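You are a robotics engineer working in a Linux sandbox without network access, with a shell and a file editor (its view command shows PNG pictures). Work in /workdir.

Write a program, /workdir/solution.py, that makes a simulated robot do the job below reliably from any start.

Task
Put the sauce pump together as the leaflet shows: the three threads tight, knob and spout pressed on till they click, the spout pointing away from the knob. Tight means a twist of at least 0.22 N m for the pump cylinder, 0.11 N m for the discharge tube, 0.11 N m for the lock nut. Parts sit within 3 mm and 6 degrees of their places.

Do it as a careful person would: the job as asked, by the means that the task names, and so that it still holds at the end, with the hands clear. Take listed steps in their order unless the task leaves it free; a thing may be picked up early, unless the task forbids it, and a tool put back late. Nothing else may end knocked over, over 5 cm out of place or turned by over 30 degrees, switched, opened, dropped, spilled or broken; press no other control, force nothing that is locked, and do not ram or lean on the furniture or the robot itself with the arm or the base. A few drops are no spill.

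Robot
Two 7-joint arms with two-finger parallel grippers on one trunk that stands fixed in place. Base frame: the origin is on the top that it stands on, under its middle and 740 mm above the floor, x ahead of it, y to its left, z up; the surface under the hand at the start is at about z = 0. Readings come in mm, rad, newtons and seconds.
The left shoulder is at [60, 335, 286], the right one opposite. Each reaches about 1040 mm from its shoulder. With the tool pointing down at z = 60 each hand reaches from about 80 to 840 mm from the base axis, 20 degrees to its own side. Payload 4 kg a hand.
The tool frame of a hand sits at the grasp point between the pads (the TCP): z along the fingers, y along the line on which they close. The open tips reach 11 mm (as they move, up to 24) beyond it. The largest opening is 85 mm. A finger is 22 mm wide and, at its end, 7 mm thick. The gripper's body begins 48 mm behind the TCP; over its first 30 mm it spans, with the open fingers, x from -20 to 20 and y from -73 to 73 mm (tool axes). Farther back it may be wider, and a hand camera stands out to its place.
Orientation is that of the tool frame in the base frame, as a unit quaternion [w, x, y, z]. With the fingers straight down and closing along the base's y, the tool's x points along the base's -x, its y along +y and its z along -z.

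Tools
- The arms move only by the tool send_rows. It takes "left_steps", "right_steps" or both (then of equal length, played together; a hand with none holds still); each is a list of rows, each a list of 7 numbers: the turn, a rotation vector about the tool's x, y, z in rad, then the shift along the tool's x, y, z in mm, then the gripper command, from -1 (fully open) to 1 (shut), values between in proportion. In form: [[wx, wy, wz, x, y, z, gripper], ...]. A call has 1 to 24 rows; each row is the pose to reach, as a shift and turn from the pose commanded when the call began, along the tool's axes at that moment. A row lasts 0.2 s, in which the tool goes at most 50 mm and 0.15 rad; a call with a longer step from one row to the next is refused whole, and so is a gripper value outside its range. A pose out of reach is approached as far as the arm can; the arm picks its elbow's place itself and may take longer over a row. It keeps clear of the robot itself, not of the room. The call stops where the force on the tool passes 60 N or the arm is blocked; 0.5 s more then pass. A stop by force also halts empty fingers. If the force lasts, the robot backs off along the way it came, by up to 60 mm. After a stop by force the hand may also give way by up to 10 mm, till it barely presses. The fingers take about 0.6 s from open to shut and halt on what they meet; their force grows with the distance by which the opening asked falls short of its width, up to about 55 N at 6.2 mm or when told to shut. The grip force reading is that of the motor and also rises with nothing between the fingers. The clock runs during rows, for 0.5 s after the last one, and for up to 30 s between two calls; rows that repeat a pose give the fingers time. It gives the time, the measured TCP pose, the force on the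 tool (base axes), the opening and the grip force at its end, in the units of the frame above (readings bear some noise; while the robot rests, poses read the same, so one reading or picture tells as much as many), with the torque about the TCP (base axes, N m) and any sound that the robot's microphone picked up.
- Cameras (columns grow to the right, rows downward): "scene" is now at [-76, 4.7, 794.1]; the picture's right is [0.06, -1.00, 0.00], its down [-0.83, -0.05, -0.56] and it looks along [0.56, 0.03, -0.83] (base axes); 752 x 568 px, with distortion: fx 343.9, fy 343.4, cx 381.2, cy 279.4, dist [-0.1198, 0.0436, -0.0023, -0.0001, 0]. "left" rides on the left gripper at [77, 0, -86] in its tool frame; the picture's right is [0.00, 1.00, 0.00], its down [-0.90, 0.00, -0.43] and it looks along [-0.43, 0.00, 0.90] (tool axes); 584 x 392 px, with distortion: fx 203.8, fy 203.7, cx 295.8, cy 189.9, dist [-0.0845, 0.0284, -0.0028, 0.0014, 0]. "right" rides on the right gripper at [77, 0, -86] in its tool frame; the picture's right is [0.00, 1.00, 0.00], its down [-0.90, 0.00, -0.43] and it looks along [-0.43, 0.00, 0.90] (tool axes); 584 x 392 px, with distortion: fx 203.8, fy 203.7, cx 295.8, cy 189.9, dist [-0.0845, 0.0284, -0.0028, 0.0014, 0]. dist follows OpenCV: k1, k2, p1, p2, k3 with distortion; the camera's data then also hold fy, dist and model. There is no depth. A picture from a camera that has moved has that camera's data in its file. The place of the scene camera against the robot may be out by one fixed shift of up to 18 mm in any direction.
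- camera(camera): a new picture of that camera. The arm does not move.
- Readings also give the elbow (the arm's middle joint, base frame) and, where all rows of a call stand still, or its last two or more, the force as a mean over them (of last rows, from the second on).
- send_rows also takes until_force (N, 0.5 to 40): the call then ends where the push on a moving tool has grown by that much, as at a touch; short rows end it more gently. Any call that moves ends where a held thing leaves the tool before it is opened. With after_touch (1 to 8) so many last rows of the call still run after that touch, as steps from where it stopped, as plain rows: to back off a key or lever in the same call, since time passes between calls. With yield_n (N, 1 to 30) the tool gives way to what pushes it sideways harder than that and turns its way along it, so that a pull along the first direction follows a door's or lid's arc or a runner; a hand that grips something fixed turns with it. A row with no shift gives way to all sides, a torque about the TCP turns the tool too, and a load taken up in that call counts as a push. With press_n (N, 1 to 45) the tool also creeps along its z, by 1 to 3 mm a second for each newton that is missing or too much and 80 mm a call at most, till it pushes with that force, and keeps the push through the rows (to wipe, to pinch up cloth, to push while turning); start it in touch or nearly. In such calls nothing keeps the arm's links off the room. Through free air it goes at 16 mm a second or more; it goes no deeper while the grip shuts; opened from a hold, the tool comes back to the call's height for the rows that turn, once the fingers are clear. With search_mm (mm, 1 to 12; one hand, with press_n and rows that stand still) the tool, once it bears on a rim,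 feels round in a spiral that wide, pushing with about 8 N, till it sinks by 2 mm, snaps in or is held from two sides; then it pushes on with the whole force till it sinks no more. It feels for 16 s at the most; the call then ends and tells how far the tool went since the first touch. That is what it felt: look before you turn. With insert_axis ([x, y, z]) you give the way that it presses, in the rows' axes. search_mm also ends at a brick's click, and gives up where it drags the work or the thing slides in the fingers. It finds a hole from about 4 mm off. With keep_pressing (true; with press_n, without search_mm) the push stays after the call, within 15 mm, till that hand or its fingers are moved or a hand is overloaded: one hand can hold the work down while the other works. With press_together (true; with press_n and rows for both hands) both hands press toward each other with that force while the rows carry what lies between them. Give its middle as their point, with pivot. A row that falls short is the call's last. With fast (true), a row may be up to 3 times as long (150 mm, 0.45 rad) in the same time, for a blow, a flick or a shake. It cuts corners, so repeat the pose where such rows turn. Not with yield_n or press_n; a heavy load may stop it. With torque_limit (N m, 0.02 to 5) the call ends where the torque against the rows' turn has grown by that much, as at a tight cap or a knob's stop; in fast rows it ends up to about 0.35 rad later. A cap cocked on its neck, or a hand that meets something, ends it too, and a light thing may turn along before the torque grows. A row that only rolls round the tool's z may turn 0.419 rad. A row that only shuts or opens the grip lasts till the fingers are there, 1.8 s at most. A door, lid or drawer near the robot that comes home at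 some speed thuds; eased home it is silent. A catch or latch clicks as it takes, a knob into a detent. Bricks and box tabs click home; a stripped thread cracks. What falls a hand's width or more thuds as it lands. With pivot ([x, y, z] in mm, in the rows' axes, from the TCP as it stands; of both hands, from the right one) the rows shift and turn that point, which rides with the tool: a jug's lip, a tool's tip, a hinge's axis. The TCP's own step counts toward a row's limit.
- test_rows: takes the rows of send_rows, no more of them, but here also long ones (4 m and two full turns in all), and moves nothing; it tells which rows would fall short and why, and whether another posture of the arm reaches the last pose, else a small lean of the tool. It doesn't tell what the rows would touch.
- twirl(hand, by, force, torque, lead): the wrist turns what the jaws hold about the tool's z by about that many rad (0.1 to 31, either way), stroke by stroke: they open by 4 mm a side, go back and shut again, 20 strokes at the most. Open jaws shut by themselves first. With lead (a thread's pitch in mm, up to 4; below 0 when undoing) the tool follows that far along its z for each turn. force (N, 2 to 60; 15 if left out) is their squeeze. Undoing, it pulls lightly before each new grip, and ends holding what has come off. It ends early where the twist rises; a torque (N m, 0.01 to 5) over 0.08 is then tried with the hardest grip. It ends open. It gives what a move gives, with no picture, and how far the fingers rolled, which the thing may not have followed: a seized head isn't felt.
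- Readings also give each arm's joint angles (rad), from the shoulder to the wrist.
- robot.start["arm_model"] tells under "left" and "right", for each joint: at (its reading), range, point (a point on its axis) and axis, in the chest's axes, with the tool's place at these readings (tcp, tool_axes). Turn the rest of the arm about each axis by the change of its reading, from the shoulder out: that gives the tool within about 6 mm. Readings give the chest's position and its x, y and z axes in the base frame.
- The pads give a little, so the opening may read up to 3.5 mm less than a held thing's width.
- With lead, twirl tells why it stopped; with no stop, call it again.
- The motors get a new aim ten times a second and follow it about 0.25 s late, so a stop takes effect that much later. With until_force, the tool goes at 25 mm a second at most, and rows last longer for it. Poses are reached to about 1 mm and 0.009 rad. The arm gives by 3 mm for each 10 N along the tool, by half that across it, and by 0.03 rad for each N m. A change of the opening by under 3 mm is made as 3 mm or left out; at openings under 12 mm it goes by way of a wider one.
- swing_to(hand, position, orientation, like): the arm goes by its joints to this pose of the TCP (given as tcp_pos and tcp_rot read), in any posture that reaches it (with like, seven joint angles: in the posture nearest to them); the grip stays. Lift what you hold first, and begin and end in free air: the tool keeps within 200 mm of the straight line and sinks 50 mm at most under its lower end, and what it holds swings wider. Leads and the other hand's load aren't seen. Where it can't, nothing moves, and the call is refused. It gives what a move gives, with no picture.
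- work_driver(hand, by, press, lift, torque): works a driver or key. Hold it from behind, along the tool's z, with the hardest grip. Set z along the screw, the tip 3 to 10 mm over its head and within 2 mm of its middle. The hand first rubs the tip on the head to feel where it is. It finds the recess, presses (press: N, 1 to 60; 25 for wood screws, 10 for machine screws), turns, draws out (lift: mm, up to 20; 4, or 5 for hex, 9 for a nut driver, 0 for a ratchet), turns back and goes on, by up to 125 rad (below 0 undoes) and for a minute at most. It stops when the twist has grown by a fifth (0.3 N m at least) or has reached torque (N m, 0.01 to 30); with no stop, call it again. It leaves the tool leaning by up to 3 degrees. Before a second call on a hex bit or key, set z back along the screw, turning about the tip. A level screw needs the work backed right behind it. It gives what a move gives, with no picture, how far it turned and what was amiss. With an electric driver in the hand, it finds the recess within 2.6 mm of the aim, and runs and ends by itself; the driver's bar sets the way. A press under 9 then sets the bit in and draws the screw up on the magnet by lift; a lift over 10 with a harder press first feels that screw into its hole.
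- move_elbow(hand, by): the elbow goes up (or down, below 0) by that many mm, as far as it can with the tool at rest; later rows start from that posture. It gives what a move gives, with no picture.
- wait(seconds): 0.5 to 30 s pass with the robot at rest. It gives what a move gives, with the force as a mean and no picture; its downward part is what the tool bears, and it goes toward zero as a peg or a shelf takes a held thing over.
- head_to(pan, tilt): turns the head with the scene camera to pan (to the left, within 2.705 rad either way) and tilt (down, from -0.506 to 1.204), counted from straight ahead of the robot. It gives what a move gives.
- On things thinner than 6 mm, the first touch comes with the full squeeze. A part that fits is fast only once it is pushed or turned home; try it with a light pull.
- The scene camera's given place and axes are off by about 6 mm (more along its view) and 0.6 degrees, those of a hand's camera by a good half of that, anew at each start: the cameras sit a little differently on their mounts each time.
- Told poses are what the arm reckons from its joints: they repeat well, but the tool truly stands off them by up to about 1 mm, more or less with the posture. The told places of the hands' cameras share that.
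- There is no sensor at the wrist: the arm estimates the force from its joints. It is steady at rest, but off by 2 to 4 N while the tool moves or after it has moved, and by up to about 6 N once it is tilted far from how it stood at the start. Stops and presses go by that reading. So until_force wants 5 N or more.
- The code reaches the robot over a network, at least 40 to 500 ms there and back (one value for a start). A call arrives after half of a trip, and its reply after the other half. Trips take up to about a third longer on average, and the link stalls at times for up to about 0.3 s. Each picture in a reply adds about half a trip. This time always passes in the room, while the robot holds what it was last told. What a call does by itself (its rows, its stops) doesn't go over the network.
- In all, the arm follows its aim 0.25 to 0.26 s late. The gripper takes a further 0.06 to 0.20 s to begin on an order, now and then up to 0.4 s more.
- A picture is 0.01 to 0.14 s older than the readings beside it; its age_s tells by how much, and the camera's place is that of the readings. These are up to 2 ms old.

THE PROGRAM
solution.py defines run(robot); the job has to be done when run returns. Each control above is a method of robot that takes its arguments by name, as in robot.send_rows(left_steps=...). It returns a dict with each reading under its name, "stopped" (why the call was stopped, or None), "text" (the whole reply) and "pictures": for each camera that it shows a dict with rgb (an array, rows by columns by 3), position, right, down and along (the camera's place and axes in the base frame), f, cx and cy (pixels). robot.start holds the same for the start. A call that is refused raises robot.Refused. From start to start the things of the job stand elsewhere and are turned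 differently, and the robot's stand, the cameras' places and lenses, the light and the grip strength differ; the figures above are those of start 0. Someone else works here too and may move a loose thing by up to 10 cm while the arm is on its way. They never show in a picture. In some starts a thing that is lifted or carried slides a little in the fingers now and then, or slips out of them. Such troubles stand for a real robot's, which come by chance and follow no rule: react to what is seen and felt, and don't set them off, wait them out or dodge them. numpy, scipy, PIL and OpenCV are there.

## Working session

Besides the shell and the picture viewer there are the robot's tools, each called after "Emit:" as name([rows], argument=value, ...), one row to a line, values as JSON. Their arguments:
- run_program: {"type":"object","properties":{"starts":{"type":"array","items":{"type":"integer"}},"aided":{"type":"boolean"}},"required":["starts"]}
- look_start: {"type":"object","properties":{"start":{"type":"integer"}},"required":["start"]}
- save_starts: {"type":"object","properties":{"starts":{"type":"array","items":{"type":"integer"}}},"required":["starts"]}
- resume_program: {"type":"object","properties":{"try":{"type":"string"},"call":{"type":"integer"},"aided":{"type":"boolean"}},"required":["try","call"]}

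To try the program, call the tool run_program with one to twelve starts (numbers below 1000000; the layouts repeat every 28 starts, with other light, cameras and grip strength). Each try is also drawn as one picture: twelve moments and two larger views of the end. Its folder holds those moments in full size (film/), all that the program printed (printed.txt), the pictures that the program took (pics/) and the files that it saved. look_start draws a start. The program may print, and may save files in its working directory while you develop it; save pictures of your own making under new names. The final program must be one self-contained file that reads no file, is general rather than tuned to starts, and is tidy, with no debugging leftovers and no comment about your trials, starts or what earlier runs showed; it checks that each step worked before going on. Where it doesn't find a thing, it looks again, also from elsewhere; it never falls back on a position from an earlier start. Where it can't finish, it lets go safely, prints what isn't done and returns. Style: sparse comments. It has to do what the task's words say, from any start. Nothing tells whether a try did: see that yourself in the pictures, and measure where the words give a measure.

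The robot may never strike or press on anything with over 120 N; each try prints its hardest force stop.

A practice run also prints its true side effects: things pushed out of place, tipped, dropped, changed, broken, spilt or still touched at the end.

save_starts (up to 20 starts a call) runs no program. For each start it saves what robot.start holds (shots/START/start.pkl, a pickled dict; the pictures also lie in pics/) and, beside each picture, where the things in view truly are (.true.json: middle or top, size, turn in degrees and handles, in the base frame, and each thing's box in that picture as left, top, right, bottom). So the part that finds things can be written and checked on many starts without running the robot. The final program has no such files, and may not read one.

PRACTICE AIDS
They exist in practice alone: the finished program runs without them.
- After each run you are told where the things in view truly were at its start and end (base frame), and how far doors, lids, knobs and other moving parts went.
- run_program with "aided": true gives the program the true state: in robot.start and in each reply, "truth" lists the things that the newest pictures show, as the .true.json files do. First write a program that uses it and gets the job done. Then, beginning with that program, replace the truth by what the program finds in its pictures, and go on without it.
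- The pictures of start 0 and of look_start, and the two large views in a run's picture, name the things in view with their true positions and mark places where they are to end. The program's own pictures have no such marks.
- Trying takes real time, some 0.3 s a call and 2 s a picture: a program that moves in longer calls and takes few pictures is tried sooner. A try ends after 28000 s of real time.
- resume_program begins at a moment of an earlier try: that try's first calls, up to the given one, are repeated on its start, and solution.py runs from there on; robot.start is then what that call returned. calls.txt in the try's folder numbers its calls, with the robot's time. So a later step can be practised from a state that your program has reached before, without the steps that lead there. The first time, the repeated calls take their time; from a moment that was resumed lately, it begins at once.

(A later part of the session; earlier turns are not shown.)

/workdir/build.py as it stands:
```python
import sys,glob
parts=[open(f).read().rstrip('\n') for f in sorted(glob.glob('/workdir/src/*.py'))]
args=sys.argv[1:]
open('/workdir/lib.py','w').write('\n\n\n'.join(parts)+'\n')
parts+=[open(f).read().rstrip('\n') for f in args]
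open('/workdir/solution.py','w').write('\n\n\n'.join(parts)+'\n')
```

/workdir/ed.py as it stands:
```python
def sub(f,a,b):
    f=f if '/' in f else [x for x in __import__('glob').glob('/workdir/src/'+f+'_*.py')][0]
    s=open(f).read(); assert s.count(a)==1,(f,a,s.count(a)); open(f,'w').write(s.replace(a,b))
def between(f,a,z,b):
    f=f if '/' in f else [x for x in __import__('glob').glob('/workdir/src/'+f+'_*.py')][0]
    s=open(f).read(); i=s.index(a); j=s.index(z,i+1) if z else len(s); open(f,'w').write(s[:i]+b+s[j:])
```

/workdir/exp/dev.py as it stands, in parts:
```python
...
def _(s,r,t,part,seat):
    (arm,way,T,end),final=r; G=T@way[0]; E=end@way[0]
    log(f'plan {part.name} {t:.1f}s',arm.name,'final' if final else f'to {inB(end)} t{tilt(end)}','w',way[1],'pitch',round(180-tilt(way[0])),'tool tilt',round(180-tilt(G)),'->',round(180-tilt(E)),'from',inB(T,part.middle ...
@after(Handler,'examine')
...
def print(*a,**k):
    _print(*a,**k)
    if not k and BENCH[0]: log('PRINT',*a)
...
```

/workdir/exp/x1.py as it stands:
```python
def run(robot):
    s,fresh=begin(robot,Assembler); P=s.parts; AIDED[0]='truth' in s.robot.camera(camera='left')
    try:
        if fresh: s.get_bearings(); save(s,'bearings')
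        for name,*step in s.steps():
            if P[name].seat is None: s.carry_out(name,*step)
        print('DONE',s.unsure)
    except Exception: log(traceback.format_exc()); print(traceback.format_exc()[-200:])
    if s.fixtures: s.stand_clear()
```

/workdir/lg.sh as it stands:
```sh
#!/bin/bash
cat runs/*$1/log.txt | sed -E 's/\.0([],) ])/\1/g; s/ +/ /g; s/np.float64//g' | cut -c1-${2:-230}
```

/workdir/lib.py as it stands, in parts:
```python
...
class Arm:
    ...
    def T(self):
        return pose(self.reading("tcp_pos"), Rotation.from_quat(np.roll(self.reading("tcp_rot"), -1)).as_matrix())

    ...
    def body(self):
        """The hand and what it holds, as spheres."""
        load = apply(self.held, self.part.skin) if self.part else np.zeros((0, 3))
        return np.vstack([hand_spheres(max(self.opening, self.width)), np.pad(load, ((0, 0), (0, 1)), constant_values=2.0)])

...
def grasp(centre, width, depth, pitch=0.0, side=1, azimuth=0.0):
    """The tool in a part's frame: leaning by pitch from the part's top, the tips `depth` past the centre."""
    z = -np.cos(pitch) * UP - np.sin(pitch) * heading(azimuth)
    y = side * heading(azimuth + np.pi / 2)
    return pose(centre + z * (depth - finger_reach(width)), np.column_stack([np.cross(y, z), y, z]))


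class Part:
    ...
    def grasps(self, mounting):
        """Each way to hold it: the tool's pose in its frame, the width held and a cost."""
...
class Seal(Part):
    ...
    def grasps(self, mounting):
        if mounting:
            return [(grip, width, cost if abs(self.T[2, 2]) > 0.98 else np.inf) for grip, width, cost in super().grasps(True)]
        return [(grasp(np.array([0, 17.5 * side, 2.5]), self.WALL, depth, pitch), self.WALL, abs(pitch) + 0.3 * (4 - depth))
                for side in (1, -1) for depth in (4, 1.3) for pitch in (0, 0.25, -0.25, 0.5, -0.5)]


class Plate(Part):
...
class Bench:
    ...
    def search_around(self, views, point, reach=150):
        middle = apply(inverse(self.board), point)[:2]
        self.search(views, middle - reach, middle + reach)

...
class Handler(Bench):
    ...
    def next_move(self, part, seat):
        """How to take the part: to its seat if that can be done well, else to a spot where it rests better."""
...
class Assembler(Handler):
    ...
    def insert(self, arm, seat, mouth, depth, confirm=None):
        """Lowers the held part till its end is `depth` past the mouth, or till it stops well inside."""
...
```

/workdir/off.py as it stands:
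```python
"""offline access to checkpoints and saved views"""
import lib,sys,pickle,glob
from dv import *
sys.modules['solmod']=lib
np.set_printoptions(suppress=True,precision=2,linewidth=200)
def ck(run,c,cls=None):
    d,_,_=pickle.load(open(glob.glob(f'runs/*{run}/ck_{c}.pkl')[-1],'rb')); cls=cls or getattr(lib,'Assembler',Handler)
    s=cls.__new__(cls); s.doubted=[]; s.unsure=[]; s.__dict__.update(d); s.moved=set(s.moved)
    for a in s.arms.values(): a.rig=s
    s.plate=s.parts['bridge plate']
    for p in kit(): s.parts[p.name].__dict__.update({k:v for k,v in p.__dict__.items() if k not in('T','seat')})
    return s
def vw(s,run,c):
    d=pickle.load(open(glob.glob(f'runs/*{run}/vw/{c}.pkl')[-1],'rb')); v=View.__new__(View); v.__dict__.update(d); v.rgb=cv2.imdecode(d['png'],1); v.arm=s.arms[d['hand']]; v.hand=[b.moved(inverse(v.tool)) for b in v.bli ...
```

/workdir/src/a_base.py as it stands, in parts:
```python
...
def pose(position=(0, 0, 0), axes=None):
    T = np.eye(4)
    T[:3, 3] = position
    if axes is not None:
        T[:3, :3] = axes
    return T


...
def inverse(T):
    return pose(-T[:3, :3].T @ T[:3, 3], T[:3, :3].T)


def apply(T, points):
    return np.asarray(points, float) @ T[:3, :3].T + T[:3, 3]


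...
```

Emit:
run_program(starts=[123,124,125,127,128,132], aided=true)

```text
start 123: the program ran to its end; ended at 499 s after 227 calls; force stops 0; side effects: none; picture: runs/061_start123/film.png
truly, at the start (base frame, mm): large valve ball middle [810.0, -97.0, 20.0], turned 72.0 degrees; small valve ball middle [460.0, -89.0, 19.0], turned 151.0 degrees; cylinder seal middle [671.0, -28.0, 23.0], turned 135.0 degrees; plunger middle [707.0, -200.0, 96.0], turned -23.0 degrees; bridge plate middle [455.0, 230.0, 24.0], turned 135.0 degrees; guide bush middle [562.0, -182.0, 20.0], turned 95.0 degrees; gauging collar middle [772.0, -108.0, 22.0], turned 135.0 degrees; gauging collar middle [726.0, -154.0, 22.0], turned 135.0 degrees; return spring middle [603.0, -131.0, 37.0], turned -29.0 degrees; spring washer middle [536.0, 106.0, 24.0], turned 135.0 degrees; pump cylinder middle [505.0, -118.0, 32.0], turned 112.0 degrees; discharge tube middle [414.0, 49.0, 25.0], turned -14.0 degrees; lock nut middle [350.0, 20.0, 18.0], turned -80.0 degrees; pump knob middle [645.0, 96.0, 28.0], turned 64.0 degrees; pump spout middle [238.0, 106.0, 15.0], turned 123.0 degrees; pump body middle [504.0, -10.0, 25.0], turned 135.0 degrees
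truly, at the end (base frame, mm): small valve ball middle [460.0, -89.0, 19.0], turned 151.0 degrees; cylinder seal middle [522.0, -27.0, 29.0], turned -179.0 degrees; plunger middle [707.0, -200.0, 96.0], turned -23.0 degrees; bridge plate middle [455.0, 230.0, 24.0], turned 135.0 degrees; guide bush middle [562.0, -181.0, 20.0], turned 95.0 degrees; gauging collar middle [772.0, -108.0, 22.0], turned 135.0 degrees; gauging collar middle [726.0, -154.0, 22.0], turned 135.0 degrees; return spring middle [603.0, -131.0, 37.0], turned -29.0 degrees; spring washer middle [536.0, 106.0, 24.0], turned 135.0 degrees; pump cylinder middle [505.0, -118.0, 32.0], turned 112.0 degrees; discharge tube middle [414.0, 49.0, 25.0], turned -14.0 degrees; lock nut middle [350.0, 20.0, 18.0], turned -80.0 degrees; pump knob middle [645.0, 96.0, 28.0], turned 64.0 degrees; pump spout middle [238.0, 106.0, 15.0], turned 123.0 degrees; pump body middle [504.0, -10.0, 25.0], turned 135.0 degrees; pump drying board middle [536.0, 21.0, 13.0], turned 135.0 degrees
['a+', 'a+', 'a+'] recovered in 90

start 124: the program ran to its end; ended at 1349 s after 507 calls; force stops 0; side effects: none; picture: runs/061_start124/film.png
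truly, at the start (base frame, mm): large valve ball middle [484.0, -5.0, 20.0], turned -151.0 degrees; small valve ball middle [530.0, -49.0, 19.0], turned -97.0 degrees; cylinder seal middle [651.0, -99.0, 23.0], turned 135.0 degrees; plunger middle [738.0, -118.0, 96.0], turned 171.0 degrees; bridge plate middle [435.0, 159.0, 24.0], turned 135.0 degrees; guide bush middle [559.0, -244.0, 20.0], turned -34.0 degrees; gauging collar middle [752.0, -179.0, 22.0], turned 135.0 degrees; gauging collar middle [706.0, -225.0, 22.0], turned 135.0 degrees; return spring middle [581.0, 49.0, 37.0], turned -128.0 degrees; spring washer middle [516.0, 36.0, 24.0], turned 135.0 degrees; pump cylinder middle [536.0, -177.0, 33.0], turned -149.0 degrees; discharge tube middle [234.0, 41.0, 23.0], turned -177.0 degrees; lock nut middle [547.0, 87.0, 18.0], turned -74.0 degrees; pump knob middle [330.0, -54.0, 28.0], turned 177.0 degrees; pump spout middle [441.0, -152.0, 21.0], turned 9.0 degrees; sauce pump leaflet middle [244.0, -205.0, 133.0], turned 135.0 degrees
truly, at the end (base frame, mm): large valve ball middle [484.0, -5.0, 20.0], turned -151.0 degrees; small valve ball middle [530.0, -49.0, 19.0], turned -97.0 degrees; cylinder seal middle [504.0, -114.0, 37.0], turned 180.0 degrees; plunger middle [738.0, -119.0, 96.0], turned 171.0 degrees; bridge plate middle [435.0, 159.0, 24.0], turned 135.0 degrees; guide bush middle [559.0, -244.0, 20.0], turned -34.0 degrees; gauging collar middle [752.0, -179.0, 22.0], turned 135.0 degrees; gauging collar middle [706.0, -225.0, 22.0], turned 135.0 degrees; return spring middle [581.0, 49.0, 37.0], turned -128.0 degrees; spring washer middle [516.0, 36.0, 24.0], turned 135.0 degrees; pump cylinder middle [533.0, -183.0, 32.0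], turned -147.0 degrees; discharge tube middle [233.0, 43.0, 23.0], turned 127.0 degrees; lock nut middle [547.0, 87.0, 18.0], turned -74.0 degrees; pump knob middle [330.0, -54.0, 28.0], turned 177.0 degrees; pump spout middle [441.0, -152.0, 21.0], turned 9.0 degrees; pump body middle [484.0, -81.0, 25.0], turned 135.0 degrees
seal: no hand can take the seal
seal: no hand can take the seal
seal: no hand can take the seal
seal: no hand can take the seal
seal: no hand can take the seal
seal: no hand can take the seal
seal: no hand can take the seal
seal: no hand can take the seal
['a+', 'a+', 'a+'] raise Trouble(f"the {name} could not be mounted")
<run_path>.Trouble: the seal could not be mounted

start 125: the program ran to its end; ended at 681 s after 355 calls; force stops 0; side effects: none; picture: runs/061_start125/film.png
truly, at the start (base frame, mm): large valve ball middle [612.0, 122.0, 20.0], turned -28.0 degrees; small valve ball middle [527.0, 164.0, 19.0], turned 15.0 degrees; cylinder seal middle [651.0, -28.0, 23.0], turned 135.0 degrees; plunger middle [548.0, -354.0, 11.0], turned -48.0 degrees; bridge plate middle [435.0, 230.0, 24.0], turned 135.0 degrees; guide bush middle [494.0, -147.0, 20.0], turned 92.0 degrees; gauging collar middle [752.0, -108.0, 22.0], turned 135.0 degrees; gauging collar middle [706.0, -154.0, 22.0], turned 135.0 degrees; return spring middle [515.0, 46.0, 37.0], turned 45.0 degrees; spring washer middle [516.0, 106.0, 24.0], turned 135.0 degrees; pump cylinder middle [442.0, -71.0, 32.0], turned 144.0 degrees; discharge tube middle [236.0, 125.0, 23.0], turned -177.0 degrees; lock nut middle [383.0, -40.0, 18.0], turned -21.0 degrees; pump knob middle [382.0, 89.0, 28.0], turned 88.0 degrees; pump spout middle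 [346.0, 23.0, 19.0], turned 50.0 degrees; sauce pump leaflet middle [258.0, -163.0, 133.0], turned 139.0 degrees
truly, at the end (base frame, mm): large valve ball middle [612.0, 122.0, 20.0], turned -28.0 degrees; cylinder seal middle [501.0, -27.0, 29.0], turned -18.0 degrees; plunger middle [548.0, -354.0, 11.0], turned -48.0 degrees; bridge plate middle [435.0, 230.0, 24.0], turned 135.0 degrees; guide bush middle [494.0, -147.0, 20.0], turned 92.0 degrees; gauging collar middle [706.0, -154.0, 22.0], turned 135.0 degrees; return spring middle [515.0, 46.0, 37.0], turned 45.0 degrees; spring washer middle [516.0, 106.0, 24.0], turned 135.0 degrees; pump cylinder middle [442.0, -71.0, 32.0], turned 142.0 degrees; discharge tube middle [235.0, 127.0, 23.0], turned 126.0 degrees; lock nut middle [383.0, -40.0, 18.0], turned -21.0 degrees; pump knob middle [382.0, 89.0, 28.0], turned 88.0 degrees; pump spout middle [346.0, 23.0, 19.0], turned 50.0 degrees; pump body middle [484.0, -10.0, 25.0], turned 135.0 degrees; pump drying board middle [516.0, 21.0, 13.0], turned 135.0 degrees; sauce pump leaflet middle [258.0, -163.0, 133.0], turned 139.0 degrees
seal: the seal is no longer between the fingers
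seal: the seal is not on the pump
['a+', 'a+', 'a+'] recovered in 219

start 127: the program ran to its end; ended at 613 s after 254 calls; force stops 0; side effects: none; picture: runs/061_start127/film.png
truly, at the start (base frame, mm): large valve ball middle [605.0, -152.0, 20.0], turned -60.0 degrees; small valve ball middle [644.0, -241.0, 19.0], turned -175.0 degrees; cylinder seal middle [651.0, -28.0, 23.0], turned 135.0 degrees; plunger middle [578.0, -224.0, 96.0], turned 58.0 degrees; bridge plate middle [435.0, 230.0, 24.0], turned 135.0 degrees; guide bush middle [578.0, 4.0, 20.0], turned 112.0 degrees; gauging collar middle [752.0, -108.0, 22.0], turned 135.0 degrees; gauging collar middle [706.0, -154.0, 22.0], turned 135.0 degrees; return spring middle [649.0, -148.0, 37.0], turned 23.0 degrees; spring washer middle [516.0, 106.0, 24.0], turned 135.0 degrees; pump cylinder middle [520.0, -175.0, 32.0], turned 136.0 degrees; discharge tube middle [526.0, 56.0, 25.0], turned 56.0 degrees; lock nut middle [571.0, -99.0, 18.0], turned -169.0 degrees; pump knob middle [568.0, 147.0, 28.0], turned 157.0 degrees; pump spout middle [288.0, 78.0, 18.0], turned 73.0 degrees; sauce pump leaflet middle [282.0, -175.0, 133.0], turned 130.0 degrees
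truly, at the end (base frame, mm): large valve ball middle [605.0, -152.0, 20.0], turned -60.0 degrees; cylinder seal middle [501.0, -28.0, 29.0], turned -30.0 degrees; plunger middle [578.0, -224.0, 96.0], turned 58.0 degrees; bridge plate middle [435.0, 230.0, 24.0], turned 135.0 degrees; guide bush middle [578.0, 4.0, 20.0], turned 112.0 degrees; gauging collar middle [752.0, -108.0, 22.0], turned 135.0 degrees; gauging collar middle [706.0, -154.0, 22.0], turned 135.0 degrees; return spring middle [649.0, -148.0, 37.0], turned 23.0 degrees; spring washer middle [516.0, 106.0, 24.0], turned 135.0 degrees; pump cylinder middle [520.0, -175.0, 32.0], turned 136.0 degrees; discharge tube middle [526.0, 56.0, 25.0], turned 56.0 degrees; lock nut middle [571.0, -99.0, 18.0], turned -169.0 degrees; pump knob middle [568.0, 147.0, 28.0], turned 157.0 degrees; pump spout middle [288.0, 78.0, 18.0], turned 73.0 degrees; pump body middle [484.0, -10.0, 25.0], turned 135.0 degrees; pump drying board middle [516.0, 21.0, 13.0], turned 135.0 degrees
['a+', 'a+', 'a+'] recovered in 124

start 128: the program ran to its end; ended at 633 s after 315 calls; force stops 0; side effects: none; picture: runs/061_start128/film.png
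truly, at the start (base frame, mm): large valve ball middle [560.0, -169.0, 20.0], turned -177.0 degrees; cylinder seal middle [686.0, -63.0, 23.0], turned 135.0 degrees; plunger middle [646.0, 43.0, 96.0], turned 11.0 degrees; bridge plate middle [470.0, 195.0, 24.0], turned 135.0 degrees; guide bush middle [802.0, -207.0, 13.0], turned -138.0 degrees; gauging collar middle [787.0, -143.0, 22.0], turned 135.0 degrees; gauging collar middle [741.0, -189.0, 22.0], turned 135.0 degrees; return spring middle [414.0, -66.0, 37.0], turned 48.0 degrees; spring washer middle [552.0, 71.0, 24.0], turned 135.0 degrees; pump cylinder middle [506.0, -134.0, 33.0], turned 45.0 degrees; discharge tube middle [386.0, 112.0, 25.0], turned 71.0 degrees; lock nut middle [318.0, 1.0, 13.0], turned 128.0 degrees; pump knob middle [317.0, 155.0, 28.0], turned 111.0 degrees; pump spout middle [531.0, 108.0, 21.0], turned 62.0 degrees; sauce pump leaflet middle [361.0, -244.0, 133.0], turned 138.0 degrees; pump body middle [520.0, -46.0, 25.0], turned 135.0 degrees
truly, at the end (base frame, mm): large valve ball middle [560.0, -169.0, 20.0], turned -177.0 degrees; small valve ball middle [745.0, -33.0, 19.0], turned 23.0 degrees; cylinder seal middle [537.0, -63.0, 29.0], turned 91.0 degrees; plunger middle [646.0, 43.0, 96.0], turned 11.0 degrees; bridge plate middle [470.0, 195.0, 24.0], turned 135.0 degrees; guide bush middle [802.0, -207.0, 13.0], turned -138.0 degrees; gauging collar middle [787.0, -143.0, 22.0], turned 135.0 degrees; gauging collar middle [741.0, -189.0, 22.0], turned 135.0 degrees; return spring middle [414.0, -66.0, 37.0], turned 48.0 degrees; spring washer middle [551.0, 71.0, 24.0], turned 135.0 degrees; pump cylinder middle [495.0, -138.0, 32.0], turned 131.0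 degrees; discharge tube middle [384.0, 113.0, 25.0], turned 143.0 degrees; lock nut middle [318.0, 1.0, 13.0], turned 128.0 degrees; pump knob middle [317.0, 155.0, 28.0], turned 111.0 degrees; pump spout middle [531.0, 108.0, 21.0], turned 62.0 degrees; pump body middle [520.0, -46.0, 25.0], turned 135.0 degrees
seal: the fingers missed the seal
['a+', 'a+', 'a+'] recovered in 173

start 132: the program ran to its end; ended at 577 s after 261 calls; force stops 0; side effects: none; picture: runs/061_start132/film.png
truly, at the start (base frame, mm): large valve ball middle [626.0, 54.0, 20.0], turned -12.0 degrees; small valve ball middle [431.0, -49.0, 19.0], turned -132.0 degrees; cylinder seal middle [651.0, -28.0, 23.0], turned 135.0 degrees; plunger middle [609.0, -71.0, 96.0], turned -154.0 degrees; bridge plate middle [435.0, 230.0, 24.0], turned 135.0 degrees; guide bush middle [529.0, -202.0, 13.0], turned 62.0 degrees; gauging collar middle [752.0, -108.0, 22.0], turned 135.0 degrees; gauging collar middle [706.0, -154.0, 22.0], turned 135.0 degrees; return spring middle [351.0, 4.0, 37.0], turned 16.0 degrees; spring washer middle [516.0, 106.0, 24.0], turned 135.0 degrees; pump cylinder middle [773.0, -52.0, 33.0], turned -104.0 degrees; discharge tube middle [268.0, 90.0, 23.0], turned -104.0 degrees; lock nut middle [297.0, 22.0, 13.0], turned -42.0 degrees; pump knob middle [329.0, 237.0, 28.0], turned -159.0 degrees; pump spout middle [371.0, 131.0, 21.0], turned 135.0 degrees; sauce pump leaflet middle [361.0, -254.0, 133.0], turned 129.0 degrees
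truly, at the end (base frame, mm): large valve ball middle [627.0, 54.0, 20.0], turned -12.0 degrees; small valve ball middle [431.0, -49.0, 19.0], turned -132.0 degrees; cylinder seal middle [501.0, -28.0, 29.0], turned 120.0 degrees; plunger middle [609.0, -71.0, 96.0], turned -154.0 degrees; bridge plate middle [435.0, 230.0, 24.0], turned 135.0 degrees; guide bush middle [529.0, -202.0, 13.0], turned 62.0 degrees; gauging collar middle [752.0, -108.0, 22.0], turned 135.0 degrees; gauging collar middle [706.0, -154.0, 22.0], turned 135.0 degrees; return spring middle [351.0, 4.0, 37.0], turned 16.0 degrees; spring washer middle [516.0, 106.0, 24.0], turned 135.0 degrees; pump cylinder middle [772.0, -59.0, 32.0], turned -97.0 degrees; discharge tube middle [268.0, 92.0, 23.0], turned -106.0 degrees; lock nut middle [297.0, 22.0, 13.0], turned -42.0 degrees; pump knob middle [329.0, 237.0, 28.0], turned -159.0 degrees; pump spout middle [371.0, 131.0, 21.0], turned 135.0 degrees; pump body middle [484.0, -11.0, 25.0], turned 135.0 degrees
['a+', 'a+', 'a+'] recovered in 120
```

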